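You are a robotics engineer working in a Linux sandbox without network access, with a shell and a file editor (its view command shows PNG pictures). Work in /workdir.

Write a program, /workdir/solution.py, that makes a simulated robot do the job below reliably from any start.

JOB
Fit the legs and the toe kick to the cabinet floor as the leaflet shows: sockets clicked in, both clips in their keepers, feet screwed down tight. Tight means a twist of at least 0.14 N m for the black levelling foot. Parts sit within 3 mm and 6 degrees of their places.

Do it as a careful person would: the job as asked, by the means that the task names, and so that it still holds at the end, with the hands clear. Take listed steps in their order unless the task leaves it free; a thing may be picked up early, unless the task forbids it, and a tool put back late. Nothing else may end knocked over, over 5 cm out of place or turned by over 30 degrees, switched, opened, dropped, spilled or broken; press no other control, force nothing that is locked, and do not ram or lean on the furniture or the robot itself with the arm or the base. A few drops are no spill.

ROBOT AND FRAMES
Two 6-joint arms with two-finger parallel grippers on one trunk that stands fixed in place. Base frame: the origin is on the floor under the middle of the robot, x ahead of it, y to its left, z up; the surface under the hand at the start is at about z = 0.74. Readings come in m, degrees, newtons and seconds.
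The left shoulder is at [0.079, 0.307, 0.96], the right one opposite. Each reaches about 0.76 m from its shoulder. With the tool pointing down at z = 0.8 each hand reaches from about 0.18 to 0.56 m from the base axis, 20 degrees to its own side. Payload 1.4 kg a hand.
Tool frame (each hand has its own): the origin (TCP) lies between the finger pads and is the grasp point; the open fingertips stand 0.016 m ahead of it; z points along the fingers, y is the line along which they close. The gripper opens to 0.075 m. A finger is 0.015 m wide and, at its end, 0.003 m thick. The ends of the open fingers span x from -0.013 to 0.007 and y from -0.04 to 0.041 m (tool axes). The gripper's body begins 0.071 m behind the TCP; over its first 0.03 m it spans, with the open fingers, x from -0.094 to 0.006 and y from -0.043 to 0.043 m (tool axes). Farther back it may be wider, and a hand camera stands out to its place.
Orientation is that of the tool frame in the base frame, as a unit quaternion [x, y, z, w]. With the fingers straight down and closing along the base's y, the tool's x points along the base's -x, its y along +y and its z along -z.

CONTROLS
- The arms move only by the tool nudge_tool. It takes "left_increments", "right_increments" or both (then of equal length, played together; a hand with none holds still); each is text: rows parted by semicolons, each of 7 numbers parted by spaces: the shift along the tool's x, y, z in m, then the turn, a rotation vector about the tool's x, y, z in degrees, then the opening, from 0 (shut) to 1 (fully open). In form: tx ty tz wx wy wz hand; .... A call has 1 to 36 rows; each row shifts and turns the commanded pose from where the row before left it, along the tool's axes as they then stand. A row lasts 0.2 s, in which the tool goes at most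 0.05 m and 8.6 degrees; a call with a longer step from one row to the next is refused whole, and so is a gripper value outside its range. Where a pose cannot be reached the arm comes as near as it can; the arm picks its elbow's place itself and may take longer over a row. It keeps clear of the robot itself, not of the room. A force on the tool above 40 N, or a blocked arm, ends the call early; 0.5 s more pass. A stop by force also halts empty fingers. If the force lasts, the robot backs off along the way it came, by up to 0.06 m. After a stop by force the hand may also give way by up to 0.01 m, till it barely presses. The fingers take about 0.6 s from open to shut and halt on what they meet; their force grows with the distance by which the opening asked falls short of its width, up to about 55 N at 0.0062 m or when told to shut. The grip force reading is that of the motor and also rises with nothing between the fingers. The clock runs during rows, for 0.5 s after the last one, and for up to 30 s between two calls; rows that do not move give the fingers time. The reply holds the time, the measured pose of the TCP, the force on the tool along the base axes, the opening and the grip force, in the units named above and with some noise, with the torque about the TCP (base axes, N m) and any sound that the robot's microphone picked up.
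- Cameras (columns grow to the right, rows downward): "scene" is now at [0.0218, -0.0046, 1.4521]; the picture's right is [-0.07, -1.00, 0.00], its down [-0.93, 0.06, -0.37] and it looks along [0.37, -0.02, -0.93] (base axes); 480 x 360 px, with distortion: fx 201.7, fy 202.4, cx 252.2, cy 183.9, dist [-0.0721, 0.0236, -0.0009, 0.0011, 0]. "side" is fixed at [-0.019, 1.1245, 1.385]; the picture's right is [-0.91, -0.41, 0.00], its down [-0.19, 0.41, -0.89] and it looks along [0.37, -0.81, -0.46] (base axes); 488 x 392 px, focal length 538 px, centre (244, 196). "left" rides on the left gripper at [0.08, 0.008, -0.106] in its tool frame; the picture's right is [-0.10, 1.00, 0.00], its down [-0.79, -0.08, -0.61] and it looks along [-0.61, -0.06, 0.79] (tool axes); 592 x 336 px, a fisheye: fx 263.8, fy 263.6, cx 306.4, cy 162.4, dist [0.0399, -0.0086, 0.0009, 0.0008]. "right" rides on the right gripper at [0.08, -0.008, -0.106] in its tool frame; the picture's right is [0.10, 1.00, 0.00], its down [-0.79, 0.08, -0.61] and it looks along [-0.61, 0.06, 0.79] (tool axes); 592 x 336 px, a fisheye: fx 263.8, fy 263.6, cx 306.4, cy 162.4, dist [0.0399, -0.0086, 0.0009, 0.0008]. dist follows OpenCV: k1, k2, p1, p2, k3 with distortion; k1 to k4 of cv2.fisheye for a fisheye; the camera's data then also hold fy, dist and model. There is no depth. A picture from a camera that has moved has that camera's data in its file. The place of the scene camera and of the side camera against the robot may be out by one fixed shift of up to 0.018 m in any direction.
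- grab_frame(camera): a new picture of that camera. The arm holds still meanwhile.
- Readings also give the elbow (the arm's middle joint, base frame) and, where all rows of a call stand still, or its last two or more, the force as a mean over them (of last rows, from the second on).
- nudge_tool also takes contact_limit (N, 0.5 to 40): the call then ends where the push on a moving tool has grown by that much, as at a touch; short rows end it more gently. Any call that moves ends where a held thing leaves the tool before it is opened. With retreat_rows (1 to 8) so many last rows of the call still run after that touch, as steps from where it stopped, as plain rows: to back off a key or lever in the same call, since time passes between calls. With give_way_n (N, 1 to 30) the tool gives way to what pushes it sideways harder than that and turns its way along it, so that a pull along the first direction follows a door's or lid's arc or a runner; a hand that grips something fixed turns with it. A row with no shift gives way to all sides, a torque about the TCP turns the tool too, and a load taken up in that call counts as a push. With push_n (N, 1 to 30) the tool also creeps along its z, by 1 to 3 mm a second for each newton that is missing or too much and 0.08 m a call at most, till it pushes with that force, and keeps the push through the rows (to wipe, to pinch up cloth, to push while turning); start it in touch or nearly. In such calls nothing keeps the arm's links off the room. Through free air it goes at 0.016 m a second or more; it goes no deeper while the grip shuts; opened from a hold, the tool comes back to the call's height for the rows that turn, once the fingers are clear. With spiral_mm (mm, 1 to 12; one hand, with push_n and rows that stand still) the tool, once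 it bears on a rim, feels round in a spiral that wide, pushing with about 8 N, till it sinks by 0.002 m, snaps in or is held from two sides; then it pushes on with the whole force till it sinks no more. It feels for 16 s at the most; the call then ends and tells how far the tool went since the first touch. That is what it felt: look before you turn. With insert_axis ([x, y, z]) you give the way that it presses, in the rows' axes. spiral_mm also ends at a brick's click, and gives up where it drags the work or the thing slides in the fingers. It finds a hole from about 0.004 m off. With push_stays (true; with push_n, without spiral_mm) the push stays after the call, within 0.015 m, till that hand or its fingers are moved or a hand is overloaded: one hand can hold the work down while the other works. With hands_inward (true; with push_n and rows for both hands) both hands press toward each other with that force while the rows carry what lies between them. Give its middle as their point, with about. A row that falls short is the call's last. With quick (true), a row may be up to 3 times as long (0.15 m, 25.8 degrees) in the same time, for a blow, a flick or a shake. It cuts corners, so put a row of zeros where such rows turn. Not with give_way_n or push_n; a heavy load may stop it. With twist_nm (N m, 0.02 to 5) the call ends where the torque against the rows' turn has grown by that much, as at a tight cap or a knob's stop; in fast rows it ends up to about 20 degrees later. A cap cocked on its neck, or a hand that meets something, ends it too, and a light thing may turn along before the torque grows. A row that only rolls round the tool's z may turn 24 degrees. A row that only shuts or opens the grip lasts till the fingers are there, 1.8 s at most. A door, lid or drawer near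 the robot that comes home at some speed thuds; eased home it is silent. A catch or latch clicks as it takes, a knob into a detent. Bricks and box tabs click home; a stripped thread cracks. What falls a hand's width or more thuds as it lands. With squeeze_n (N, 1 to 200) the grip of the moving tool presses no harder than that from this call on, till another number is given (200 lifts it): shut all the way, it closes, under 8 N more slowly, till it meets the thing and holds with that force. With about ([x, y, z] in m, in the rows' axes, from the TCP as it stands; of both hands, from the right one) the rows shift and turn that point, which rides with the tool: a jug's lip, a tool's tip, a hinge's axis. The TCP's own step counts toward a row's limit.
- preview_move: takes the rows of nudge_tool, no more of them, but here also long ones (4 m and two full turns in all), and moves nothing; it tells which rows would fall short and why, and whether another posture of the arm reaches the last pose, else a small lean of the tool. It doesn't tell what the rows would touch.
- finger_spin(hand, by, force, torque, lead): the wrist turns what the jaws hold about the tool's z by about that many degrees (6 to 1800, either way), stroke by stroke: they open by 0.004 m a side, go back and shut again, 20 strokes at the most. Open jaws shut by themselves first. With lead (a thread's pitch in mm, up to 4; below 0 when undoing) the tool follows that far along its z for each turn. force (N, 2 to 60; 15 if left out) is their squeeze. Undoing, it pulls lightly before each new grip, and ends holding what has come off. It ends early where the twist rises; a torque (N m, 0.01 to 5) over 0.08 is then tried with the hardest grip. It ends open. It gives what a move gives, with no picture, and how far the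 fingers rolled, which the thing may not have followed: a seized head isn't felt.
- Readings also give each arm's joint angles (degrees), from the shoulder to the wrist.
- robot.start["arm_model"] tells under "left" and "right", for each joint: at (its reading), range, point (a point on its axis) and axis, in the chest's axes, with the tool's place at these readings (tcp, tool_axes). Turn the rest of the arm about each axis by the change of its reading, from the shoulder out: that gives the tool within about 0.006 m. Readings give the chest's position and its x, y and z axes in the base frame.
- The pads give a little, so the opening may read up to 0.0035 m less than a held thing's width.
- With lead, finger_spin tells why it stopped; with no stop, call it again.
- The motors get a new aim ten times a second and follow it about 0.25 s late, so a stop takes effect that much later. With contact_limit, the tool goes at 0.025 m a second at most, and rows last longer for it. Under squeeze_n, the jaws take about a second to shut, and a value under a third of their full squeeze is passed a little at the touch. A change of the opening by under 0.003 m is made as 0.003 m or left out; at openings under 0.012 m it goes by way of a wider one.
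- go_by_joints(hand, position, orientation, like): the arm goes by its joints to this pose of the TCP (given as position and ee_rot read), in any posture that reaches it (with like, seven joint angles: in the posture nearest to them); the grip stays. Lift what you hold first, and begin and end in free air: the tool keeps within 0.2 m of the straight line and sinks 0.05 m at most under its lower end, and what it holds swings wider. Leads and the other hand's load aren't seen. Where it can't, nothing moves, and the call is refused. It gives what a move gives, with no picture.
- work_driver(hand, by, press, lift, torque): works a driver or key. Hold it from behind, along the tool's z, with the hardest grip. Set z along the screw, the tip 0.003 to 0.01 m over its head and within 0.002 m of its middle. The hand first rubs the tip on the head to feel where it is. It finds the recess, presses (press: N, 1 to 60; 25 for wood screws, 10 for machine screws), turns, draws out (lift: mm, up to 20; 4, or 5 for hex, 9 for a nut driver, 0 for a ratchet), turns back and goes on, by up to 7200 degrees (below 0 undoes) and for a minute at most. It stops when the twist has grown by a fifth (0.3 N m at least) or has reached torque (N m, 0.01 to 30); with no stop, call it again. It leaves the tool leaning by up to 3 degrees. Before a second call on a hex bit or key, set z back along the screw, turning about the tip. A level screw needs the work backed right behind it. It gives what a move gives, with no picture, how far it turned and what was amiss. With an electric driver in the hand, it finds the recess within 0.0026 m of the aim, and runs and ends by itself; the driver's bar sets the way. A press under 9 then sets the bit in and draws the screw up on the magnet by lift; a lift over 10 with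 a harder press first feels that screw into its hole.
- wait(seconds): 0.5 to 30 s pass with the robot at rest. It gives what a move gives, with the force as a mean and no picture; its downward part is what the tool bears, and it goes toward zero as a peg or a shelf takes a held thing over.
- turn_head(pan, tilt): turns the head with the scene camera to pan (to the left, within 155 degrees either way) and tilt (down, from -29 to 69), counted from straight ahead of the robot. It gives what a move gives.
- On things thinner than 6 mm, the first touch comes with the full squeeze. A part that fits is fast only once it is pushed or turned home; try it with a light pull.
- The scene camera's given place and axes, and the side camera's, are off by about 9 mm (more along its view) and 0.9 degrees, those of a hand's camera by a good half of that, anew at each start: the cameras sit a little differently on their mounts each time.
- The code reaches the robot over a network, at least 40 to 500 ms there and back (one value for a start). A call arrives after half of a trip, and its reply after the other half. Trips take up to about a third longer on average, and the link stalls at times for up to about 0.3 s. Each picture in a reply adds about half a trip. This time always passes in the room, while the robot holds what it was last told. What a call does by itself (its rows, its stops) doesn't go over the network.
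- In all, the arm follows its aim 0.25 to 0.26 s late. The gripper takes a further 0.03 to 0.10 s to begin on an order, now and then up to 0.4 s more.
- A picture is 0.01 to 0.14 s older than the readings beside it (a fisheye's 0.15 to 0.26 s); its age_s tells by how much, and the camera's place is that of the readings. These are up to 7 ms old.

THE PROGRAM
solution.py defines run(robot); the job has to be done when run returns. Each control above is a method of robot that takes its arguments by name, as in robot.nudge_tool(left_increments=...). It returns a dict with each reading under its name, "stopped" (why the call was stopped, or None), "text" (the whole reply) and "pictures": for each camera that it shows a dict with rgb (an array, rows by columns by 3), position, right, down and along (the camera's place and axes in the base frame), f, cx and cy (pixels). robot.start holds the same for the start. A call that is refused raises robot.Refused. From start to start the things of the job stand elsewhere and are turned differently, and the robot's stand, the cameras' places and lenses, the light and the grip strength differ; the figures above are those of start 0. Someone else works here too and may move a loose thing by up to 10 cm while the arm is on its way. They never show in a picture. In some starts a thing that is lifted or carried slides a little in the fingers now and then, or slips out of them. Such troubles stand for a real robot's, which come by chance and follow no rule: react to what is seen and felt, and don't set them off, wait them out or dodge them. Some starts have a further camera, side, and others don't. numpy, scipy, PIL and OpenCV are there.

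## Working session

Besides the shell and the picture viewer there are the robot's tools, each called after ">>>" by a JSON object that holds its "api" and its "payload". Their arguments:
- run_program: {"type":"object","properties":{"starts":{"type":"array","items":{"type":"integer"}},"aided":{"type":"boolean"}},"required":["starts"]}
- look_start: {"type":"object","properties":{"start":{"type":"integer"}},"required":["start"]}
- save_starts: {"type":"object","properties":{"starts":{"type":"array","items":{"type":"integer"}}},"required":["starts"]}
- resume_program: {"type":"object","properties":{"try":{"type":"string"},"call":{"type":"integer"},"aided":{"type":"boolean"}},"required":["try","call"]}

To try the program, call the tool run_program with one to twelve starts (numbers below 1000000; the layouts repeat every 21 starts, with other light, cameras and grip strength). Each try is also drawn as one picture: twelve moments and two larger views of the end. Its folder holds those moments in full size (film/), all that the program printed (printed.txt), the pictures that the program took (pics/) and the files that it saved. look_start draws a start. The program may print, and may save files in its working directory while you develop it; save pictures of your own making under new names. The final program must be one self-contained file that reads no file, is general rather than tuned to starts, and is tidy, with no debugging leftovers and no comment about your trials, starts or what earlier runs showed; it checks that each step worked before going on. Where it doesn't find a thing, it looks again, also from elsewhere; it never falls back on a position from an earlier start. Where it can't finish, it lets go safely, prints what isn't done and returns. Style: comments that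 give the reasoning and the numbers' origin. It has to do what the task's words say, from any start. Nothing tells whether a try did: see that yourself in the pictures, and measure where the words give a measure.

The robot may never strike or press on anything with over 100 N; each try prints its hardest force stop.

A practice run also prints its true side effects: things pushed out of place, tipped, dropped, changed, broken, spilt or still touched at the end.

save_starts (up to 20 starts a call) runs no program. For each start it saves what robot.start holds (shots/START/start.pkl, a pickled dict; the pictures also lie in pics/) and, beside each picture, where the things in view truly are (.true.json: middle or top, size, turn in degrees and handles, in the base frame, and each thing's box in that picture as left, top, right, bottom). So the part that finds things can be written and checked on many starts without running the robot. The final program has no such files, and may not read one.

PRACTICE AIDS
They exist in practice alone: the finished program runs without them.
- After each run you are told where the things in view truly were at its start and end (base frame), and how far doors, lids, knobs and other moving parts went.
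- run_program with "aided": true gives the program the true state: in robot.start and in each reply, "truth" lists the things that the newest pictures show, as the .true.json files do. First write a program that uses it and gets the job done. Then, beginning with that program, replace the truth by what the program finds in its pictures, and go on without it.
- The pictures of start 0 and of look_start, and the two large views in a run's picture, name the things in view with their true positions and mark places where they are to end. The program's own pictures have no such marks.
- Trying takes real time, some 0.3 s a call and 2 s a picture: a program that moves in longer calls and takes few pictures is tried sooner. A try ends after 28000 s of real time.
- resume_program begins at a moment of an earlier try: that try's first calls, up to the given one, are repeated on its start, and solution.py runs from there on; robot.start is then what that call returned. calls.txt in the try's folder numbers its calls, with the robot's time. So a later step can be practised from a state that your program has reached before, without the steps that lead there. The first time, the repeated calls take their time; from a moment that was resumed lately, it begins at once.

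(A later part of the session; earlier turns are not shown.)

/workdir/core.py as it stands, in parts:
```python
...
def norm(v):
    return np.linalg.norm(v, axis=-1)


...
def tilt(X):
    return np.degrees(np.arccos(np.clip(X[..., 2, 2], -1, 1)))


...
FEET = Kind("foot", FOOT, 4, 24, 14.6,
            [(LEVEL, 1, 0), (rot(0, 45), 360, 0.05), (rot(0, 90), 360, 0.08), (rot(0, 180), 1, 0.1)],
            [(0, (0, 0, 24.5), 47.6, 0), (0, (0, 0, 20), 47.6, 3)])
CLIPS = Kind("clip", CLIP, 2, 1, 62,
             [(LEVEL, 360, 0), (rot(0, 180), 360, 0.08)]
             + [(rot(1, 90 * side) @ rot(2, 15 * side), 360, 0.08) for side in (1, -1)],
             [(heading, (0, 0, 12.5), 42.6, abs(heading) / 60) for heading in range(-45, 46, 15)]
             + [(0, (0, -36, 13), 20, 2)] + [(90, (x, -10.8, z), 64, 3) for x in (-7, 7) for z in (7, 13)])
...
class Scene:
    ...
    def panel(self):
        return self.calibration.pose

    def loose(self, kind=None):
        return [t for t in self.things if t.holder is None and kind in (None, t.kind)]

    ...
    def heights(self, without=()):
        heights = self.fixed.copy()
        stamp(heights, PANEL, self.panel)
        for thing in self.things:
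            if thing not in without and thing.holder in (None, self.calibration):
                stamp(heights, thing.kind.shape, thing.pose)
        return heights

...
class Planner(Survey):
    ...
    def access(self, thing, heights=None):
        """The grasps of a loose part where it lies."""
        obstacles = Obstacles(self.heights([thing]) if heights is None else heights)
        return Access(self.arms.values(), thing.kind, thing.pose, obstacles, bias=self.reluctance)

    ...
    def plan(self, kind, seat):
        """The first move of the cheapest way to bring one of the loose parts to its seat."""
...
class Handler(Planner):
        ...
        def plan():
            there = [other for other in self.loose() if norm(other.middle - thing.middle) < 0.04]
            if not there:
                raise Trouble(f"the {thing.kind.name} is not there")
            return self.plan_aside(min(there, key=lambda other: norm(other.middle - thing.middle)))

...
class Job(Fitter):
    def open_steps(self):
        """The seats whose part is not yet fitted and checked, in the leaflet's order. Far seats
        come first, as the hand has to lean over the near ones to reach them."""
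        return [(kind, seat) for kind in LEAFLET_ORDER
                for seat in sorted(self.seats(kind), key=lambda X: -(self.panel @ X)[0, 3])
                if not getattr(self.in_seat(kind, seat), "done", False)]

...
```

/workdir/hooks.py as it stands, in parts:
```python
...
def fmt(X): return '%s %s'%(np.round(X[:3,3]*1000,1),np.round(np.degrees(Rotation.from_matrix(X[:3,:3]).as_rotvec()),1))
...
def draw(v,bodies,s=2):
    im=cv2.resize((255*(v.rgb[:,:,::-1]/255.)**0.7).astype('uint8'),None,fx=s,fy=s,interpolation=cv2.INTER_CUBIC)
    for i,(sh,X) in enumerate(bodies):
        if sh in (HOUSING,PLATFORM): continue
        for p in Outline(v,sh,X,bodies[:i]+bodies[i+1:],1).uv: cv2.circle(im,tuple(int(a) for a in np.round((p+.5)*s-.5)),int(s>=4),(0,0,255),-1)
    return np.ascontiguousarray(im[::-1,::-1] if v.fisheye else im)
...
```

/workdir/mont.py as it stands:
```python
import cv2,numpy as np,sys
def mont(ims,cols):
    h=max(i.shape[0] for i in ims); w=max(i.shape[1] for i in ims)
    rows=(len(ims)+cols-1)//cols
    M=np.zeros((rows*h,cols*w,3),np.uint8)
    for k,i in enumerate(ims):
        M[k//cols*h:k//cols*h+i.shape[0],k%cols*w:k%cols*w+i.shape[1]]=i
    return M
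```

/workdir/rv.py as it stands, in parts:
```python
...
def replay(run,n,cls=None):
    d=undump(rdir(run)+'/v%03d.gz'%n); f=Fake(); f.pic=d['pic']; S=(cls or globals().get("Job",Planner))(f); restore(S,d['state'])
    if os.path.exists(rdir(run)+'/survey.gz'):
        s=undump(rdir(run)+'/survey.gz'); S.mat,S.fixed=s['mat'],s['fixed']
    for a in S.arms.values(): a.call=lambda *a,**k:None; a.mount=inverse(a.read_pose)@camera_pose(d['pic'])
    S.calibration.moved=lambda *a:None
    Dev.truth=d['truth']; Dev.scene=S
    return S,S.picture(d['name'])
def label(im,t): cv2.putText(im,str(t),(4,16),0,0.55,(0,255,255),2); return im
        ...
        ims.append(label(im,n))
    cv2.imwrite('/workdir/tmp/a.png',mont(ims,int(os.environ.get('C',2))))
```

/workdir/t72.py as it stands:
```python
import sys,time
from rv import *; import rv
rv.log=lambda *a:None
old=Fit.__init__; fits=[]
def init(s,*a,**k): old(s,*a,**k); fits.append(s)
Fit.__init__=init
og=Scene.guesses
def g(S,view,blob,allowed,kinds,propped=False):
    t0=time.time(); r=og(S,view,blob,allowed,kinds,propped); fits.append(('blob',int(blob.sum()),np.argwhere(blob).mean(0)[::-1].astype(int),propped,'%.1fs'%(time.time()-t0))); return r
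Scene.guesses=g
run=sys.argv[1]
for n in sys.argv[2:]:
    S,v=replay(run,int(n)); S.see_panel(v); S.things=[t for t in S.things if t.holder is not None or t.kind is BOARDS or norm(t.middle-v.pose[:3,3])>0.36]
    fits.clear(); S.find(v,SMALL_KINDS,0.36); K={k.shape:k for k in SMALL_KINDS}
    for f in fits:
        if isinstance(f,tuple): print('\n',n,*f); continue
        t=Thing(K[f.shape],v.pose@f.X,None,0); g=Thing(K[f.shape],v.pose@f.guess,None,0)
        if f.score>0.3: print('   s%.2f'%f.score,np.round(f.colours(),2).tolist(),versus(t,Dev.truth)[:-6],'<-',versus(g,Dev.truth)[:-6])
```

>>> {"api": "run_program", "payload": {"starts": [174,175,176,177,178,179,194,181], "aided": true}}

```text
start 174: the program ran to its end; ended at 2271 s after 1018 calls; force stops 0; side effects: none; picture: runs/069_start174/film.png
truly, at the start (base frame, m): cabinet floor panel middle [0.449, 0.066, 0.749], turned -84.0 degrees; grey cabinet leg middle [0.308, 0.504, 0.779], turned -161.0 degrees; grey cabinet leg middle [0.635, 0.217, 0.779], turned 165.0 degrees; grey cabinet leg middle [0.548, -0.34, 0.779], turned -89.0 degrees; grey cabinet leg middle [0.495, -0.338, 0.779], turned 83.0 degrees; blue toe kick clip middle [0.384, 0.53, 0.75], turned -20.0 degrees; blue toe kick clip middle [0.679, -0.271, 0.75], turned -64.0 degrees; brown toe kick board middle [0.251, 0.051, 0.782], turned -86.0 degrees; black leg socket middle [0.299, -0.219, 0.756], turned 86.0 degrees; black levelling foot middle [0.58, 0.532, 0.755], turned 174.0 degrees; black leg socket middle [0.43, -0.235, 0.759], turned -90.0 degrees; black levelling foot middle [0.344, 0.343, 0.755], turned -129.0 degrees; black leg socket middle [0.436, -0.458, 0.756], turned -7.0 degrees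; black levelling foot middle [0.713, 0.291, 0.755], turned -1.0 degrees; black leg socket middle [0.658, -0.409, 0.756], turned -94.0 degrees; black levelling foot middle [0.648, 0.409, 0.755], turned -46.0 degrees
truly, at the end (base frame, m): cabinet floor panel middle [0.449, 0.066, 0.749], turned -84.0 degrees; grey cabinet leg middle [0.516, 0.204, 0.803], turned -174.0 degrees; grey cabinet leg middle [0.392, 0.191, 0.803], turned -173.0 degrees; grey cabinet leg middle [0.418, -0.068, 0.803], turned -85.0 degrees; grey cabinet leg middle [0.542, -0.055, 0.803], turned 96.0 degrees; blue toe kick clip middle [0.407, -0.069, 0.79], turned -85.0 degrees; blue toe kick clip middle [0.381, 0.189, 0.79], turned -83.0 degrees; brown toe kick board middle [0.356, 0.056, 0.8], turned -84.0 degrees; black leg socket middle [0.392, 0.191, 0.764], turned -84.0 degrees; black levelling foot middle [0.542, -0.055, 0.843], turned 104.0 degrees; black leg socket middle [0.542, -0.055, 0.764], turned -84.0 degrees; black levelling foot middle [0.516, 0.204, 0.843], turned -91.0 degrees; black leg socket middle [0.516, 0.204, 0.764], turned -84.0 degrees; black levelling foot middle [0.392, 0.191, 0.843], turned -115.0 degrees; black leg socket middle [0.418, -0.068, 0.764], turned -84.0 degrees; black levelling foot middle [0.418, -0.068, 0.843], turned -101.0 degrees
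drop socket
drop socket
Setback: the socket slipped out of the fingers.
drop foot

start 175: the program ran to its end; ended at 2088 s after 962 calls; force stops 0; side effects: none; picture: runs/069_start175/film.png
truly, at the start (base frame, m): cabinet floor panel middle [0.466, -0.081, 0.749], turned -89.0 degrees; grey cabinet leg middle [0.522, 0.386, 0.779], turned -20.0 degrees; grey cabinet leg middle [0.439, 0.226, 0.779], turned -111.0 degrees; grey cabinet leg middle [0.312, -0.528, 0.779], turned -60.0 degrees; grey cabinet leg middle [0.511, -0.45, 0.779], turned -61.0 degrees; blue toe kick clip middle [0.549, 0.169, 0.75], turned -73.0 degrees; blue toe kick clip middle [0.682, -0.356, 0.75], turned 88.0 degrees; brown toe kick board middle [0.283, 0.071, 0.782], turned -94.0 degrees; black leg socket middle [0.35, -0.335, 0.759], turned -90.0 degrees; black levelling foot middle [0.529, 0.271, 0.757], turned -135.0 degrees; black leg socket middle [0.262, -0.369, 0.756], turned 44.0 degrees; black levelling foot middle [0.336, 0.409, 0.755], turned 138.0 degrees; black leg socket middle [0.413, -0.592, 0.756], turned -106.0 degrees; black levelling foot middle [0.662, 0.231, 0.755], turned 120.0 degrees; black leg socket middle [0.59, -0.335, 0.759], turned -90.0 degrees; black levelling foot middle [0.612, 0.43, 0.755], turned 105.0 degrees
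truly, at the end (base frame, m): cabinet floor panel middle [0.466, -0.081, 0.749], turned -89.0 degrees; grey cabinet leg middle [0.419, 0.049, 0.803], turned -90.0 degrees; grey cabinet leg middle [0.545, 0.05, 0.803], turned -90.0 degrees; grey cabinet leg middle [0.547, -0.21, 0.803], turned 0.0 degrees; grey cabinet leg middle [0.421, -0.211, 0.803], turned 0.0 degrees; blue toe kick clip middle [0.411, -0.211, 0.79], turned -90.0 degrees; blue toe kick clip middle [0.165, 0.116, 0.056], turned -113.0 degrees; brown toe kick board middle [0.372, -0.082, 0.8], turned -90.0 degrees; black leg socket middle [0.422, -0.211, 0.764], turned -90.0 degrees; black levelling foot middle [0.529, 0.271, 0.757], turned -135.0 degrees; black leg socket middle [0.419, 0.049, 0.764], turned -89.0 degrees; black levelling foot middle [0.336, 0.409, 0.755], turned 138.0 degrees; black leg socket middle [0.547, -0.21, 0.764], turned -90.0 degrees; black levelling foot middle [0.662, 0.231, 0.755], turned 120.0 degrees; black leg socket middle [0.544, 0.05, 0.764], turned -90.0 degrees; black levelling foot middle [0.613, 0.43, 0.755], turned 107.0 degrees
drop clip
Setback: the clip slipped out of the fingers.
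drop clip
Setback: the clip slipped out of the fingers.
Setback: no clip is to be found.
Setback: no clip is to be found.
Setback: no clip is to be found.
Setback: no clip is to be found.
Setback: no clip is to be found.
Setback: no clip is to be found.
Setback: no clip is to be found.
Setback: no clip is to be found.
Setback: no clip is to be found.
Not done: the clip at [-0.1 -0. ] m from the panel's middle.
Not done: the foot at [0.1 0.1] m from the panel's middle.
Not done: the foot at [-0.1  0.1] m from the panel's middle.
Not done: the foot at [ 0.1 -0. ] m from the panel's middle.
Not done: the foot at [-0.1 -0. ] m from the panel's middle.

start 176: the program ran to its end; ended at 1213 s after 580 calls; force stops 0; side effects: none; picture: runs/069_start176/film.png
truly, at the start (base frame, m): cabinet floor panel middle [0.403, 0.046, 0.749], turned -87.0 degrees; grey cabinet leg middle [0.653, 0.304, 0.779], turned 82.0 degrees; grey cabinet leg middle [0.483, 0.287, 0.779], turned 0.0 degrees; grey cabinet leg middle [0.315, -0.308, 0.779], turned -42.0 degrees; grey cabinet leg middle [0.583, -0.434, 0.779], turned -74.0 degrees; blue toe kick clip middle [0.476, 0.552, 0.75], turned -121.0 degrees; blue toe kick clip middle [0.653, -0.281, 0.75], turned -158.0 degrees; brown toe kick board middle [0.207, 0.035, 0.782], turned 92.0 degrees; black leg socket middle [0.344, -0.399, 0.756], turned -43.0 degrees; black levelling foot middle [0.408, 0.413, 0.76], turned -31.0 degrees; black leg socket middle [0.38, -0.235, 0.759], turned -90.0 degrees; black levelling foot middle [0.565, 0.298, 0.755], turned 109.0 degrees; black leg socket middle [0.235, -0.357, 0.756], turned -167.0 degrees; black levelling foot middle [0.293, 0.301, 0.755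], turned -144.0 degrees; black leg socket middle [0.493, -0.409, 0.756], turned 3.0 degrees; black levelling foot middle [0.581, 0.148, 0.755], turned 26.0 degrees
truly, at the end (base frame, m): cabinet floor panel middle [0.403, 0.046, 0.749], turned -87.0 degrees; grey cabinet leg middle [0.351, 0.173, 0.803], turned 2.0 degrees; grey cabinet leg middle [0.477, 0.179, 0.803], turned 3.0 degrees; grey cabinet leg middle [0.489, -0.08, 0.803], turned 3.0 degrees; grey cabinet leg middle [0.364, -0.087, 0.803], turned 3.0 degrees; blue toe kick clip middle [0.543, 0.36, 0.75], turned 154.0 degrees; blue toe kick clip middle [0.353, -0.087, 0.79], turned -87.0 degrees; brown toe kick board middle [0.309, 0.04, 0.8], turned -87.0 degrees; black leg socket middle [0.476, 0.179, 0.764], turned -87.0 degrees; black levelling foot middle [0.408, 0.413, 0.76], turned -31.0 degrees; black leg socket middle [0.489, -0.08, 0.764], turned -87.0 degrees; black levelling foot middle [0.567, 0.299, 0.755], turned 104.0 degrees; black leg socket middle [0.352, 0.173, 0.764], turned 93.0 degrees; black levelling foot middle [0.293, 0.301, 0.755], turned -144.0 degrees; black leg socket middle [0.364, -0.086, 0.764], turned 93.0 degrees; black levelling foot middle [0.581, 0.148, 0.755], turned 26.0 degrees
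drop clip
Setback: the clip slipped out of the fingers.
Setback: no clip can be taken.
Setback: no clip can be taken.
Setback: no clip can be taken.
Setback: no clip can be taken.
Setback: no clip can be taken.
Setback: no clip can be taken.
Setback: no clip can be taken.
Setback: no clip can be taken.
Setback: no clip can be taken.
Setback: no clip can be taken.
Setback: no clip can be taken.
Not done: the clip at [-0.1 -0. ] m from the panel's middle.
Not done: the foot at [0.1 0.1] m from the panel's middle.
Not done: the foot at [-0.1  0.1] m from the panel's middle.
Not done: the foot at [ 0.1 -0. ] m from the panel's middle.
Not done: the foot at [-0.1 -0. ] m from the panel's middle.

start 177: the program ran to its end; ended at 1911 s after 780 calls; force stops 0; side effects: plinth leg3 on the floor; picture: runs/069_start177/film.png
truly, at the start (base frame, m): cabinet floor panel middle [0.489, -0.064, 0.749], turned -93.0 degrees; grey cabinet leg middle [0.296, 0.422, 0.779], turned 70.0 degrees; grey cabinet leg middle [0.627, 0.233, 0.779], turned 75.0 degrees; grey cabinet leg middle [0.722, -0.457, 0.779], turned -126.0 degrees; grey cabinet leg middle [0.629, -0.391, 0.779], turned 84.0 degrees; blue toe kick clip middle [0.44, 0.215, 0.75], turned -2.0 degrees; blue toe kick clip middle [0.464, -0.461, 0.75], turned -7.0 degrees; brown toe kick board middle [0.288, -0.013, 0.782], turned -95.0 degrees; black leg socket middle [0.342, -0.317, 0.756], turned -136.0 degrees; black levelling foot middle [0.468, 0.313, 0.76], turned 44.0 degrees; black leg socket middle [0.48, -0.335, 0.759], turned -90.0 degrees; black levelling foot middle [0.318, 0.241, 0.755], turned 116.0 degrees; black leg socket middle [0.314, -0.474, 0.756], turned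 -92.0 degrees; black levelling foot middle [0.513, 0.448, 0.755], turned 165.0 degrees; black leg socket middle [0.493, -0.578, 0.756], turned -17.0 degrees; black levelling foot middle [0.726, 0.293, 0.755], turned 103.0 degrees
truly, at the end (base frame, m): cabinet floor panel middle [0.489, -0.064, 0.749], turned -93.0 degrees; grey cabinet leg middle [0.562, -0.198, 0.803], turned 87.0 degrees; grey cabinet leg middle [0.576, 0.062, 0.803], turned 86.0 degrees; grey cabinet leg middle [0.451, 0.068, 0.803], turned -3.0 degrees; grey cabinet leg middle [-0.447, -0.043, 0.016], turned 127.0 degrees; blue toe kick clip middle [0.44, 0.215, 0.75], turned -2.0 degrees; blue toe kick clip middle [0.479, -0.474, 0.75], turned -21.0 degrees; brown toe kick board middle [0.288, -0.013, 0.782], turned -95.0 degrees; black leg socket middle [0.576, 0.062, 0.764], turned 87.0 degrees; black levelling foot middle [0.468, 0.313, 0.76], turned 44.0 degrees; black leg socket middle [0.562, -0.198, 0.764], turned -93.0 degrees; black levelling foot middle [0.318, 0.241, 0.755], turned 116.0 degrees; black leg socket middle [0.438, -0.192, 0.764], turned -93.0 degrees; black levelling foot middle [0.513, 0.448, 0.755], turned 165.0 degrees; black leg socket middle [0.451, 0.068, 0.764], turned 87.0 degrees; black levelling foot middle [0.726, 0.293, 0.755], turned 103.0 degrees
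drop leg
Setback: the leg is not in the fingers as it should be.
drop leg
Setback: the leg slipped out of the fingers.
Setback: no leg is to be found.
Setback: no leg is to be found.
Setback: no leg is to be found.
Setback: no leg is to be found.
Setback: no leg is to be found.
Setback: no leg is to be found.
Setback: no leg is to be found.
Setback: no leg is to be found.
Setback: no leg is to be found.
Setback: no leg is to be found.
Not done: the leg at [ 0.1 -0. ] m from the panel's middle.
Not done: the toe kick at [ 0.  -0.1] m from the panel's middle.
Not done: the clip at [-0.1 -0. ] m from the panel's middle.
Not done: the clip at [ 0.1 -0. ] m from the panel's middle.
Not done: the foot at [-0.1  0.1] m from the panel's middle.
Not done: the foot at [0.1 0.1] m from the panel's middle.
Not done: the foot at [-0.1 -0. ] m from the panel's middle.
Not done: the foot at [ 0.1 -0. ] m from the panel's middle.

start 178: the program ran to its end; ended at 3017 s after 1478 calls; force stops 0; side effects: none; picture: runs/069_start178/film.png
truly, at the start (base frame, m): cabinet floor panel middle [0.508, 0.037, 0.749], turned -94.0 degrees; grey cabinet leg middle [0.275, 0.303, 0.779], turned -87.0 degrees; grey cabinet leg middle [0.543, 0.533, 0.779], turned 93.0 degrees; grey cabinet leg middle [0.353, -0.387, 0.779], turned 34.0 degrees; grey cabinet leg middle [0.333, -0.296, 0.779], turned 0.0 degrees; blue toe kick clip middle [0.627, 0.299, 0.75], turned 28.0 degrees; blue toe kick clip middle [0.523, -0.354, 0.75], turned -127.0 degrees; brown toe kick board middle [0.332, 0.145, 0.782], turned -92.0 degrees; black leg socket middle [0.288, -0.197, 0.756], turned -89.0 degrees; black levelling foot middle [0.436, 0.51, 0.755], turned 25.0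 degrees; black leg socket middle [0.48, -0.235, 0.759], turned -90.0 degrees; black levelling foot middle [0.713, 0.307, 0.755], turned -102.0 degrees; black leg socket middle [0.692, -0.328, 0.756], turned -88.0 degrees; black levelling foot middle [0.418, 0.292, 0.755], turned 43.0 degrees; black leg socket middle [0.605, -0.491, 0.756], turned 31.0 degrees; black levelling foot middle [0.56, 0.371, 0.757], turned 108.0 degrees
truly, at the end (base frame, m): cabinet floor panel middle [0.508, 0.037, 0.749], turned -94.0 degrees; grey cabinet leg middle [0.472, 0.17, 0.803], turned -93.0 degrees; grey cabinet leg middle [0.596, 0.161, 0.803], turned 86.0 degrees; grey cabinet leg middle [0.579, -0.098, 0.803], turned 87.0 degrees; grey cabinet leg middle [0.454, -0.089, 0.803], turned -5.0 degrees; blue toe kick clip middle [0.461, 0.171, 0.79], turned -94.0 degrees; blue toe kick clip middle [0.443, -0.088, 0.79], turned -93.0 degrees; brown toe kick board middle [0.414, 0.043, 0.8], turned -94.0 degrees; black leg socket middle [0.597, 0.161, 0.764], turned 86.0 degrees; black levelling foot middle [0.454, -0.089, 0.843], turned -125.0 degrees; black leg socket middle [0.578, -0.098, 0.764], turned -94.0 degrees; black levelling foot middle [0.472, 0.17, 0.843], turned 150.0 degrees; black leg socket middle [0.472, 0.17, 0.764], turned 86.0 degrees; black levelling foot middle [0.596, 0.161, 0.843], turned 84.0 degrees; black leg socket middle [0.454, -0.089, 0.764], turned 86.0 degrees; black levelling foot middle [0.579, -0.098, 0.843], turned -2.0 degrees
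drop socket
Setback: the socket slipped out of the fingers.
drop foot
Setback: the foot slipped out of the fingers.
drop foot
Setback: the foot slipped out of the fingers.
Setback: the foot slipped out of the fingers.

start 179: the program ran to its end; ended at 2329 s after 1180 calls; force stops 0; side effects: none; picture: runs/069_start179/film.png
truly, at the start (base frame, m): cabinet floor panel middle [0.418, 0.02, 0.749], turned -91.0 degrees; grey cabinet leg middle [0.684, 0.317, 0.779], turned 95.0 degrees; grey cabinet leg middle [0.266, 0.292, 0.779], turned -11.0 degrees; grey cabinet leg middle [0.459, -0.325, 0.779], turned 124.0 degrees; grey cabinet leg middle [0.59, -0.11, 0.779], turned -173.0 degrees; blue toe kick clip middle [0.495, 0.297, 0.75], turned -88.0 degrees; blue toe kick clip middle [0.618, -0.453, 0.75], turned -19.0 degrees; brown toe kick board middle [0.237, 0.033, 0.782], turned 95.0 degrees; black leg socket middle [0.3, -0.235, 0.759], turned -90.0 degrees; black levelling foot middle [0.313, 0.536, 0.755], turned -102.0 degrees; black leg socket middle [0.217, -0.215, 0.756], turned -108.0 degrees; black levelling foot middle [0.408, 0.515, 0.755], turned 155.0 degrees; black leg socket middle [0.629, -0.307, 0.756], turned -134.0 degrees; black levelling foot middle [0.593, 0.25, 0.755], turned -179.0 degrees; black leg socket middle [0.37, -0.487, 0.756], turned -57.0 degrees; black levelling foot middle [0.621, 0.445, 0.755], turned 97.0 degrees
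truly, at the end (base frame, m): cabinet floor panel middle [0.418, 0.021, 0.749], turned -91.0 degrees; grey cabinet leg middle [0.375, 0.151, 0.803], turned 0.0 degrees; grey cabinet leg middle [0.5, 0.15, 0.803], turned 0.0 degrees; grey cabinet leg middle [0.372, -0.109, 0.803], turned 0.0 degrees; grey cabinet leg middle [0.497, -0.11, 0.803], turned 180.0 degrees; blue toe kick clip middle [0.364, 0.151, 0.79], turned -91.0 degrees; blue toe kick clip middle [0.361, -0.109, 0.79], turned -91.0 degrees; brown toe kick board middle [0.324, 0.023, 0.8], turned -91.0 degrees; black leg socket middle [0.5, 0.149, 0.764], turned -90.0 degrees; black levelling foot middle [0.5, 0.15, 0.843], turned -73.0 degrees; black leg socket middle [0.371, -0.109, 0.764], turned 89.0 degrees; black levelling foot middle [0.497, -0.11, 0.843], turned -101.0 degrees; black leg socket middle [0.375, 0.151, 0.764], turned -91.0 degrees; black levelling foot middle [0.375, 0.151, 0.843], turned 45.0 degrees; black leg socket middle [0.496, -0.111, 0.764], turned -91.0 degrees; black levelling foot middle [0.372, -0.109, 0.843], turned 37.0 degrees
drop socket
drop socket
Setback: the socket slipped out of the fingers.
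drop socket
Setback: the socket slipped out of the fingers.
Setback: the left hand has met something.
drop socket
drop leg
Setback: the leg slipped out of the fingers.
drop leg
Setback: the leg slipped out of the fingers.
drop clip

start 194: the program ran to its end; ended at 3253 s after 1563 calls; force stops 0; side effects: none; picture: runs/069_start194/film.png
truly, at the start (base frame, m): cabinet floor panel middle [0.514, 0.037, 0.749], turned -91.0 degrees; grey cabinet leg middle [0.317, 0.207, 0.779], turned 151.0 degrees; grey cabinet leg middle [0.517, 0.341, 0.779], turned -138.0 degrees; grey cabinet leg middle [0.666, -0.434, 0.779], turned -156.0 degrees; grey cabinet leg middle [0.348, -0.379, 0.779], turned -131.0 degrees; blue toe kick clip middle [0.628, 0.34, 0.75], turned 174.0 degrees; blue toe kick clip middle [0.439, -0.329, 0.75], turned -101.0 degrees; brown toe kick board middle [0.308, -0.136, 0.782], turned 96.0 degrees; black leg socket middle [0.689, -0.145, 0.756], turned 125.0 degrees; black levelling foot middle [0.338, 0.321, 0.755], turned 39.0 degrees; black leg socket middle [0.712, -0.312, 0.756], turned -3.0 degrees; black levelling foot middle [0.619, 0.535, 0.755], turned 108.0 degrees; black leg socket middle [0.56, -0.235, 0.759], turned -90.0 degrees; black levelling foot middle [0.565, 0.462, 0.757], turned -22.0 degrees; black leg socket middle [0.793, -0.238, 0.756], turned 17.0 degrees; black levelling foot middle [0.42, 0.323, 0.755], turned -64.0 degrees
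truly, at the end (base frame, m): cabinet floor panel middle [0.514, 0.037, 0.749], turned -91.0 degrees; grey cabinet leg middle [0.47, 0.167, 0.803], turned 178.0 degrees; grey cabinet leg middle [0.595, 0.166, 0.803], turned -179.0 degrees; grey cabinet leg middle [0.468, -0.093, 0.803], turned -91.0 degrees; grey cabinet leg middle [0.593, -0.094, 0.804], turned 179.0 degrees; blue toe kick clip middle [0.457, -0.093, 0.79], turned -90.0 degrees; blue toe kick clip middle [0.459, 0.167, 0.79], turned -90.0 degrees; brown toe kick board middle [0.42, 0.036, 0.8], turned -90.0 degrees; black leg socket middle [0.47, 0.167, 0.764], turned -91.0 degrees; black levelling foot middle [0.547, -0.09, 0.773], turned -147.0 degrees; black leg socket middle [0.593, -0.094, 0.765], turned 89.0 degrees; black levelling foot middle [0.47, 0.167, 0.843], turned 47.0 degrees; black leg socket middle [0.595, 0.166, 0.764], turned 89.0 degrees; black levelling foot middle [0.593, -0.094, 0.844], turned -125.0 degrees; black leg socket middle [0.468, -0.093, 0.764], turned 89.0 degrees; black levelling foot middle [0.595, 0.166, 0.843], turned -93.0 degrees
drop foot
Setback: the foot slipped out of the fingers.
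drop foot
Setback: the foot slipped out of the fingers.
Setback: no foot can be taken.
Setback: no foot can be taken.
Setback: no foot can be taken.
Setback: the fingers closed to 0.018 m on the foot.
drop foot
Setback: the foot slipped out of the fingers.
Setback: the fingers closed to 0.018 m on the foot.
Setback: the fingers closed to 0.018 m on the foot.
Setback: the fingers closed to 0.018 m on the foot.
Setback: the fingers closed to 0.018 m on the foot.
Setback: the fingers closed to 0.018 m on the foot.
Setback: the fingers closed to 0.000 m on the foot.
Not done: the foot at [ 0.1 -0. ] m from the panel's middle.

start 181: the program ran to its end; ended at 895 s after 408 calls; force stops 0; side effects: none; picture: runs/069_start181/film.png
truly, at the start (base frame, m): cabinet floor panel middle [0.519, 0.038, 0.749], turned -92.0 degrees; grey cabinet leg middle [0.701, 0.109, 0.779], turned -44.0 degrees; grey cabinet leg middle [0.455, 0.277, 0.779], turned 101.0 degrees; grey cabinet leg middle [0.302, -0.113, 0.779], turned 120.0 degrees; grey cabinet leg middle [0.478, -0.425, 0.779], turned -69.0 degrees; blue toe kick clip middle [0.532, 0.324, 0.75], turned -22.0 degrees; blue toe kick clip middle [0.569, -0.458, 0.75], turned -22.0 degrees; brown toe kick board middle [0.308, 0.133, 0.782], turned -94.0 degrees; black leg socket middle [0.382, -0.353, 0.756], turned -138.0 degrees; black levelling foot middle [0.407, 0.514, 0.755], turned -73.0 degrees; black leg socket middle [0.502, -0.345, 0.756], turned -33.0 degrees; black levelling foot middle [0.514, 0.49, 0.755], turned 76.0 degrees; black leg socket middle [0.694, -0.119, 0.756], turned -67.0 degrees; black levelling foot middle [0.378, 0.281, 0.755], turned 176.0 degrees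; black leg socket middle [0.763, -0.252, 0.756], turned -4.0 degrees; black levelling foot middle [0.679, 0.341, 0.755], turned -70.0 degrees
truly, at the end (base frame, m): cabinet floor panel middle [0.519, 0.038, 0.749], turned -92.0 degrees; grey cabinet leg middle [0.477, 0.169, 0.803], turned -91.0 degrees; grey cabinet leg middle [0.595, -0.094, 0.803], turned 87.0 degrees; grey cabinet leg middle [0.602, 0.166, 0.803], turned 178.0 degrees; grey cabinet leg middle [0.725, -0.015, 0.756], turned -162.0 degrees; blue toe kick clip middle [0.532, 0.324, 0.75], turned -22.0 degrees; blue toe kick clip middle [0.569, -0.458, 0.75], turned -22.0 degrees; brown toe kick board middle [0.308, 0.133, 0.782], turned -94.0 degrees; black leg socket middle [0.595, -0.094, 0.764], turned -92.0 degrees; black levelling foot middle [0.407, 0.514, 0.755], turned -73.0 degrees; black leg socket middle [0.602, 0.166, 0.764], turned -92.0 degrees; black levelling foot middle [0.514, 0.49, 0.755], turned 76.0 degrees; black leg socket middle [0.477, 0.169, 0.764], turned 88.0 degrees; black levelling foot middle [0.378, 0.281, 0.755], turned 176.0 degrees; black leg socket middle [0.47, -0.091, 0.764], turned -91.0 degrees; black levelling foot middle [0.679, 0.341, 0.755], turned -70.0 degrees
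drop leg
Setback: the leg slipped out of the fingers.
Setback: no leg can be taken.
Setback: no leg can be taken.
Setback: no leg can be taken.
Setback: no leg can be taken.
Setback: no leg can be taken.
Setback: no leg can be taken.
Setback: no leg can be taken.
Setback: no leg can be taken.
Setback: no leg can be taken.
Setback: no leg can be taken.
Setback: no leg can be taken.
Not done: the leg at [ 0.1 -0. ] m from the panel's middle.
Not done: the toe kick at [ 0.  -0.1] m from the panel's middle.
Not done: the clip at [-0.1 -0. ] m from the panel's middle.
Not done: the clip at [ 0.1 -0. ] m from the panel's middle.
Not done: the foot at [-0.1  0.1] m from the panel's middle.
Not done: the foot at [0.1 0.1] m from the panel's middle.
Not done: the foot at [-0.1 -0. ] m from the panel's middle.
Not done: the foot at [ 0.1 -0. ] m from the panel's middle.
```

```bash
cd /workdir; for s in 174 175 176 177 178 179 194 181; do echo "== $s"; grep -E -A14 '!! DROP' runs/069_start$s/log.txt | grep -E 'DROP| add ' | sed 's/  */ /g; s/\[ /[/g; s/ \]/]/g' | cut -c1-110 | head -14; done; grep -E "STEP socket|snap|== result socket" runs/069_start194/log.txt | sed 's/  */ /g' | cut -c1-130
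```

```text
== 174
 189 !! DROP socket [421. 40. 783.] come_again call 93
 237 !! DROP socket [413. -70. 819.] follow call 142
 246 add socket [3 -1 -2] y-0 t28/26 d0.29
 961 !! DROP foot [517. 201. 862.] come_again call 664
== 175
 578 !! DROP clip [376. 123. 903.] follow call 444
 586 add clip [0 1 2] y-1 t180/180 d0.26
 588 add foot [-3 5 4] y0 t43/45 d0.27
 708 !! DROP clip [213. 166. 767.] come_again call 515
 721 add socket [-251 128 -4] y-1 t1/0 d0.26
== 176
 621 !! DROP clip [517. 245. 887.] follow call 470
 629 add clip [-1 0 0] y-1 t179/180 d0.27
== 177
 391 !! DROP leg [561. -199. 829.] come_again call 254
 632 !! DROP leg [430. -361. 814.] follow call 414
 641 add clip [-1 1 0] y0 t1/0 d0.37
== 178
 149 !! DROP socket [452. -195. 807.] follow call 65
 159 add socket [-1 1 -1] y1 t19/19 d0.27
 165 add socket [2 2 1] y0 t1/0 d0.17
 720 !! DROP foot [573. 352. 813.] follow call 505
 730 add foot [-3 0 0] y0 t2/0 d0.18
 733 add foot [3 -1 -2] y0 t5/44 d0.32
 746 !! DROP foot [598. 163. 866.] come_again call 525
 757 add foot [-8 13 -7] y0 t2/180 d0.20
== 179
 158 !! DROP socket [502. 148. 781.] come_again call 75
 173 !! DROP socket [500. 150. 778.] come_again call 85
 187 add socket [1 -2 -1] y-1 t1/0 d0.29
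 253 !! DROP socket [372. 144. 797.] follow call 162
 262 add socket [2 -1 1] y0 t0/0 d0.19
 358 !! DROP socket [385. 259. 764.] follow call 253
 420 !! DROP leg [502. -132. 867.] follow call 315
 435 add leg [2 -3 -1] y2 t1/0 d0.21
 504 !! DROP leg [379. 147. 830.] come_again call 397
 515 add leg [15 -8 -14] y-11 t12/0 d0.36
 741 !! DROP clip [494. 295. 757.] follow call 579
== 194
1248 !! DROP foot [325. 255. 802.] follow call 927
1255 add foot [-2 2 7] y0 t1/0 d0.29
1262 add foot [-2 -1 2] y0 t2/0 d0.19
1271 !! DROP foot [596. -88. 879.] come_again call 949
1279 add foot [-1 1 3] y0 t3/0 d0.19
1971 !! DROP foot [536. -94. 826.] follow call 1477
1981 add foot [-5 -2 -8] y0 t0/180 d0.33
1985 add foot [-3 0 -11] y0 t0/180 d0.22
== 181
 398 !! DROP leg [597. -92. 869.] follow call 285
 103 == STEP socket [594. 166.] call 39 t99 cpu24
 163 call 81 nudge_tool {} heard: snap
 167 == result socket True [0. 0. 0.] [0. 0. 0.] TRUE [ 0.2 -0.3 0.5] y-0 t0
 167 == STEP socket [591. -93.] call 86 t206 cpu32
 215 call 129 nudge_tool {} heard: snap
 220 == result socket True [0. 0. 0.] [0. 0. 0.] TRUE [0.2 0.3 0.5] y-0 t0
 220 == STEP socket [469. 168.] call 134 t302 cpu41
 266 call 174 nudge_tool {} heard: snap
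 271 == result socket True [0. 0. 0.] [0. 0. 0.] TRUE [ 0.4 -0.1 0.5] y-0 t0
 271 == STEP socket [467. -92.] call 179 t389 cpu48
 329 call 234 nudge_tool {} heard: snap
 333 == result socket True [0. 0. 0.] [0. 0. 0.] TRUE [0.4 0.2 0.5] y-0 t0
```

```bash
cd /workdir && for s in 176 181 194; do ls runs/069_start$s/v*.gz | tail -1; done; grep -E "picture|plan|TROUBLE|DROP| add " runs/069_start176/log.txt | sed -n '/DROP/,$p' | head -16 | sed 's/  */ /g; s/\[ /[/g; s/ \]/]/g' | cut -c1-140;  grep -E "picture|plan|TROUBLE|DROP| add " runs/069_start181/log.txt | sed -n '/DROP/,$p' | head -12 | sed 's/  */ /g; s/\[ /[/g; s/ \]/]/g' | cut -c1-140; grep -E "plan|TROUBLE|DROP| add |STEP" runs/069_start194/log.txt | sed -n '/DROP foot \[ *596/,$p' | sed 's/  */ /g; s/\[ /[/g; s/ \]/]/g' | cut -c1-130 | grep -A40 -m1 -B4 'can be taken' | head -48
```

```text
runs/069_start176/v101.gz
runs/069_start181/v069.gz
runs/069_start194/v173.gz
 621 !! DROP clip [517. 245. 887.] follow call 470
 622 !! TROUBLE the clip slipped out of the fingers call 472 pic 75 attempt step fit_clip bring carry_out travel follow send
 625 picture 76 scene call 475
 629 picture 77 left call 478
 629 add clip [-1 0 0] y-1 t179/180 d0.27
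 631 plan clip [653 -284 751] right c11.2 g476 w0.5 lean38 room13 roll-34 -> lean38 room29 roll88 [480 -320 740] STAGE 1.2s
 636 picture 78 right call 482
 637 add clip [2 -1 0] y-0 t1/0 d0.17
 642 plan clip [655 -282 750] right c11.3 g476 w0.5 lean38 room12 roll-36 -> lean38 room29 roll89 [480 -320 740] STAGE 4.8s
 652 picture 79 right call 492
 666 plan clip [473 -327 747] right c2.9 g383 w0.2 lean1 room25 roll60 -> lean0 room28 roll-15 [363 -86 780] final 0.1s
 668 picture 80 right call 504
 669 plan clip [473 -327 751] right c2.8 g384 w0.2 lean8 room27 roll63 -> lean7 room29 roll-16 [364 -86 780] final 0.1s
 676 picture 81 right call 512
 680 picture 82 right call 515
 698 picture 83 right call 525
 398 !! DROP leg [597. -92. 869.] follow call 285
 400 !! TROUBLE the leg slipped out of the fingers call 287 pic 45 attempt step fit_leg bring carry_out travel follow send
 403 picture 46 scene call 290
 408 picture 47 right call 294
 410 plan leg [455 278 779] left c9.0 g264 w0.0 lean0 room24 roll-0 -> lean0 room20 roll28 [360 0 740] STAGE 0.2s
 420 picture 48 left call 299
 421 add leg [0 3 -2] y2 t0/0 d0.24
 422 plan leg [455 280 779] left c9.0 g264 w0.0 lean0 room24 roll2 -> lean0 room20 roll29 [360 0 740] STAGE 0.5s
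 431 picture 49 left call 310
 440 plan leg [360 -2 780] right c4.3 g28 w0.0 lean30 room27 roll-44 -> lean30 room14 roll-18 [594 -92 764] final 0.1s
 446 picture 50 right call 322
 448 plan leg [358 -2 780] right c4.4 g28 w0.0 lean30 room27 roll-44 -> lean30 room14 roll-18 [593 -92 764] final 0.1s
1694 add foot [-2 2 3] y0 t2/0 d0.19
1694 plan foot [617 537 758] left c4.8 g28 w0.0 lean30 room9 roll6 -> lean30 room26 roll-12 [470 168 828] final 0.0s
1860 == STEP foot [467. -92.] call 1406 t2846 cpu170
1877 add foot [-4 -6 7] y0 t90/180 d0.22
1877 !! TROUBLE no foot can be taken call 1416 pic 141 attempt step fit_foot bring approach plan cheapest
1881 == STEP foot [467. -93.] call 1418 t2884 cpu178
1896 add foot [-1 -1 3] y0 t88/180 d0.23
1896 !! TROUBLE no foot can be taken call 1427 pic 145 attempt step fit_foot bring approach plan cheapest
1900 == STEP foot [467. -93.] call 1429 t2913 cpu182
1912 add foot [-2 -3 4] y0 t89/180 d0.22
1912 !! TROUBLE no foot can be taken call 1438 pic 149 attempt step fit_foot bring approach plan cheapest
1916 == STEP foot [467. -93.] call 1440 t2943 cpu187
1928 add foot [-3 -6 -9] y0 t1/180 d0.26
1928 plan foot [521 -121 774] right c3.1 g26 w0.0 lean15 room14 roll-37 -> lean15 room19 roll16 [467 -93 827] final 0.0s
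1936 plan foot [514 -107 774] right c2.8 g26 w0.0 lean15 room14 roll-39 -> lean15 room19 roll1 [467 -92 827] final 0.0s
1945 !! TROUBLE the fingers closed to 0.018 m on the foot call 1460 pic 154 attempt step fit_foot bring carry_out grasp close_on
1950 == STEP foot [467. -92.] call 1463 t3000 cpu197
1950 plan foot [514 -107 774] right c4.6 g26 w0.0 lean15 room14 roll-39 -> lean15 room19 roll1 [467 -92 827] final 0.0s
1955 plan foot [514 -107 774] right c4.7 g26 w0.0 lean15 room14 roll-39 -> lean15 room19 roll16 [467 -93 827] final 0.0s
1960 add foot [-2 -2 7] y0 t180/180 d0.24
1961 plan foot [528 -97 780] right c35.1 g50 w3.0 lean15 room12 roll-10 -> lean15 room15 roll17 [300 -180 771] STAGE 1.5s
1966 plan foot [527 -95 778] right c33.8 g50 w3.0 lean16 room13 roll-10 -> lean15 room15 roll17 [300 -180 771] STAGE 1.4s
1971 !! DROP foot [536. -94. 826.] follow call 1477
1972 !! TROUBLE the foot slipped out of the fingers call 1479 pic 158 attempt step fit_foot bring carry_out grasp follow send
1977 == STEP foot [467. -92.] call 1482 t3047 cpu204
1981 add foot [-5 -2 -8] y0 t0/180 d0.33
1981 plan foot [525 -99 774] right c5.2 g26 w0.0 lean15 room12 roll-10 -> lean15 room19 roll16 [467 -92 827] final 0.0s
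1985 add foot [-3 0 -11] y0 t0/180 d0.22
1986 plan foot [525 -97 774] right c5.2 g26 w0.0 lean15 room12 roll-10 -> lean15 room19 roll16 [467 -92 827] final 0.0s
1989 !! TROUBLE the fingers closed to 0.018 m on the foot call 1492 pic 161 attempt step fit_foot bring carry_out grasp close_on
1995 == STEP foot [467. -92.] call 1495 t3079 cpu209
1995 plan foot [525 -97 774] right c5.4 g26 w0.0 lean15 room10 roll-40 -> lean15 room19 roll16 [467 -92 827] final 0.0s
1999 plan foot [522 -89 774] right c5.5 g26 w0.0 lean15 room10 roll-41 -> lean15 room19 roll15 [467 -92 827] final 0.0s
2003 !! TROUBLE the fingers closed to 0.018 m on the foot call 1503 pic 163 attempt step fit_foot bring carry_out grasp close_on
2008 == STEP foot [467. -92.] call 1506 t3106 cpu211
2008 plan foot [522 -89 774] right c7.2 g26 w0.0 lean15 room12 roll-11 -> lean15 room19 roll15 [467 -92 827] final 0.2s
2013 add foot [-3 0 -10] y0 t1/180 d0.22
2014 plan foot [529 -88 774] right c7.8 g27 w0.0 lean22 room17 roll-11 -> lean22 room24 roll15 [467 -92 827] final 0.3s
2018 !! TROUBLE the fingers closed to 0.018 m on the foot call 1516 pic 165 attempt step fit_foot bring carry_out grasp close_on
2023 == STEP foot [467. -92.] call 1519 t3140 cpu214
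2024 plan foot [529 -88 774] right c7.6 g26 w0.0 lean15 room8 roll-40 -> lean15 room19 roll15 [467 -92 827] final 0.2s
2029 add foot [-4 3 -10] y0 t1/180 d0.21
2029 plan foot [532 -87 774] right c8.0 g27 w0.0 lean22 room14 roll-41 -> lean22 room24 roll16 [468 -91 827] final 0.3s
2034 !! TROUBLE the fingers closed to 0.018 m on the foot call 1529 pic 167 attempt step fit_foot bring carry_out grasp close_on
2039 == STEP foot [467. -91.] call 1532 t3173 cpu218
```

```bash
cd /workdir && cat > mv2.py <<'EOF'
# several runs' pictures in one sheet: mv2.py run:n run:n ...
import sys
from rv import *; import rv
rv.log=lambda *a:None
ims=[]
for a in sys.argv[1:]:
    run,n=a.split(':'); S,v=replay(run,int(n)); ims.append(label(draw(v,[],1.1 if v.fisheye else 1.03),a))
H=max(i.shape[0] for i in ims); W=max(i.shape[1] for i in ims)
ims=[cv2.copyMakeBorder(i,0,H-i.shape[0],0,W-i.shape[1],0) for i in ims]
cv2.imwrite('/workdir/tmp/a.png',mont(ims,2))
EOF
python3 mv2.py 069_start176:77 069_start176:101 069_start181:69 069_start181:58 069_start194:149 069_start194:161; grep -E "picture|add" runs/069_start181/log.txt | tail -16 | sed 's/  */ /g' | cut -c1-100
```

```text
 498 picture 55 left call 362
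 503 add foot [0 5 1] y0 t2/0 d0.16
 515 picture 56 left call 374
 526 picture 57 left call 385
 531 picture 58 left call 388
 543 picture 59 left call 397
 549 picture 60 scene call 399
 552 picture 61 scene call 400
 557 picture 62 scene call 401
 561 picture 63 scene call 402
 564 picture 64 scene call 403
 570 picture 65 scene call 404
 574 picture 66 scene call 405
 577 picture 67 scene call 406
 580 picture 68 scene call 407
 584 picture 69 scene call 408
```

View /workdir/tmp/a.png

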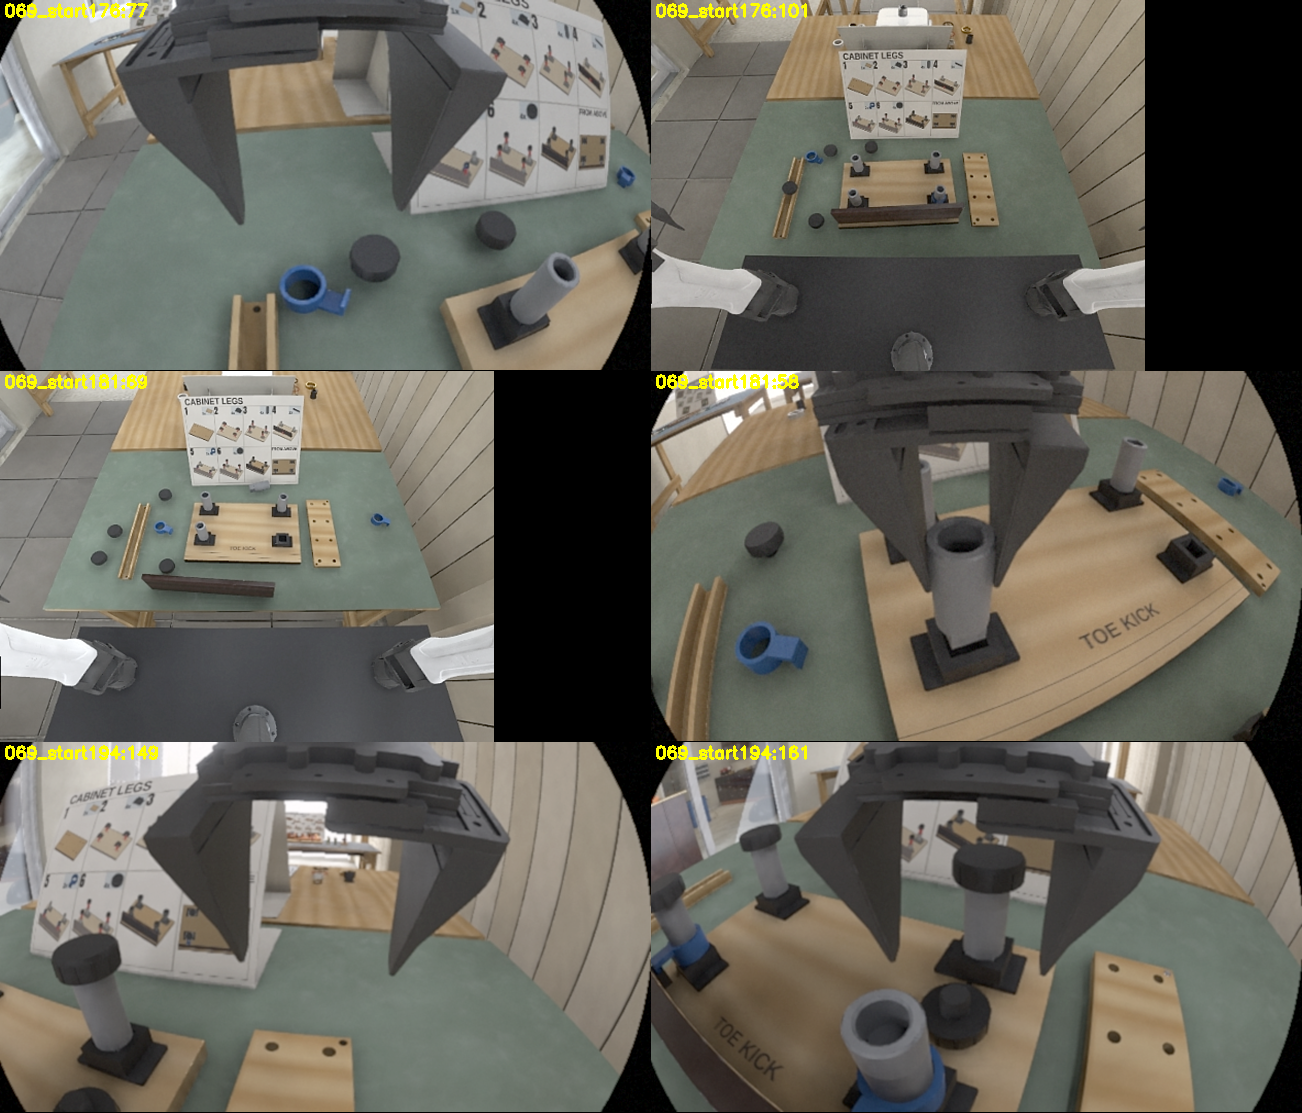

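```bash
cd /workdir && python3 t72.py 069_start194 161 165 | cut -c1-150 | head -40; cat > t74.py <<'EOF'
from rv import *; import rv,time
rv.log=lambda *a:None
S,v=replay('069_start176',101)
t=S.loose(CLIPS)[0]; print(fmt(t.pose))
a=S.access(t); print('start',np.sort(a.costs.ravel())[:8],np.isfinite(a.costs).sum())
for i,k in np.argwhere(np.isfinite(a.costs))[:400:8]: print(i,k,'c%.1f kc%.1f w%.0f lean%.0f'%(a.costs[i,k],CLIPS.costs[k],CLIPS.widths[k]*1000,180-tilt(a.tools[i,k])))
b=S.access(t,S.heights(S.loose())); print('without loose',np.sort(b.costs.ravel())[:8],np.isfinite(b.costs).sum())
seat=[s for k,s in S.open_steps() if k is CLIPS][0]
for drop in ([],[x for x in S.loose(FEET) if norm(x.middle-t.middle)<0.1]):
    S.things=[x for x in S.things if x not in drop]
    try: m=S.plan(CLIPS,S.panel@seat); print(m.cost,fmt(m.target))
    except Trouble as e: print(e)
EOF
python3 t74.py
```

```text
 161 blob 2524 [313  90] False 0.3s
   s0.39 [0.77, 0.95, 0.01] foot [-7 -7 -1] y0 t43/180 <- foot [-2 -5  3] y0 t45/180
   s0.82 [0.8, 0.96, 0.0] foot [ -3   0 -11] y0 t0/180 <- foot [-4  1  1] y0 t0/180
   s0.48 [0.76, 0.97, 0.01] foot [-1 -4 -4] y0 t46/180 <- foot [ 2 -5  3] y0 t45/180

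 161 blob 240 [247 194] False 0.1s
   s0.70 [0.6, 0.4, 0.0] leg!=socket [156 -30  -9] y-0 t90/0 <- leg!=socket [156 -30  -8] y0 t90/0
   s0.76 [0.6, 0.41, 0.0] leg!=socket [156 -30  -8] y-1 t90/0 <- leg!=socket [156 -30  -8] y0 t90/0
   s0.75 [0.61, 0.4, 0.0] leg!=socket [155 -30  -8] y-2 t90/0 <- leg!=socket [155 -30  -8] y0 t90/0
   s0.60 [0.6, 0.4, 0.0] leg!=socket [155 -30  -9] y-0 t90/0 <- leg!=socket [156 -30  -8] y0 t90/0

 161 blob 240 [247 194] True 0.0s

 165 blob 1665 [303  99] False 0.3s
   s0.43 [0.81, 0.74, 0.05] foot [-7 -7  0] y0 t44/180 <- foot [-3 -5  3] y0 t45/180
   s0.82 [0.82, 0.74, 0.0] foot [ -3   0 -10] y0 t1/180 <- foot [-5  1  1] y0 t0/180
   s0.31 [0.71, 0.47, 0.09] socket!=foot [-18   0   4] y-50 t28/180 <- socket!=foot [-16   4   1] y-56 t31/180
   s0.36 [0.79, 0.42, 0.04] socket!=foot [-24   1   4] y-58 t93/180 <- socket!=foot [-22   0   7] y-56 t92/180
   s0.33 [0.88, 0.74, 0.03] socket!=foot [8 4 0] y-39 t89/180 <- socket!=foot [12 -2  7] y-41 t92/180
[546.9 369.7 760.5] [ -41.2 -174.1    1.2]
start [2.8 3.3 5.7 5.9 inf inf inf inf] 4
0 592 c5.9 kc3.0 w64 lean22
without loose [0.9 1.1 1.4 1.5 1.9 4.  5.7 8.2] 8
no clip can be taken
no clip can be taken
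```

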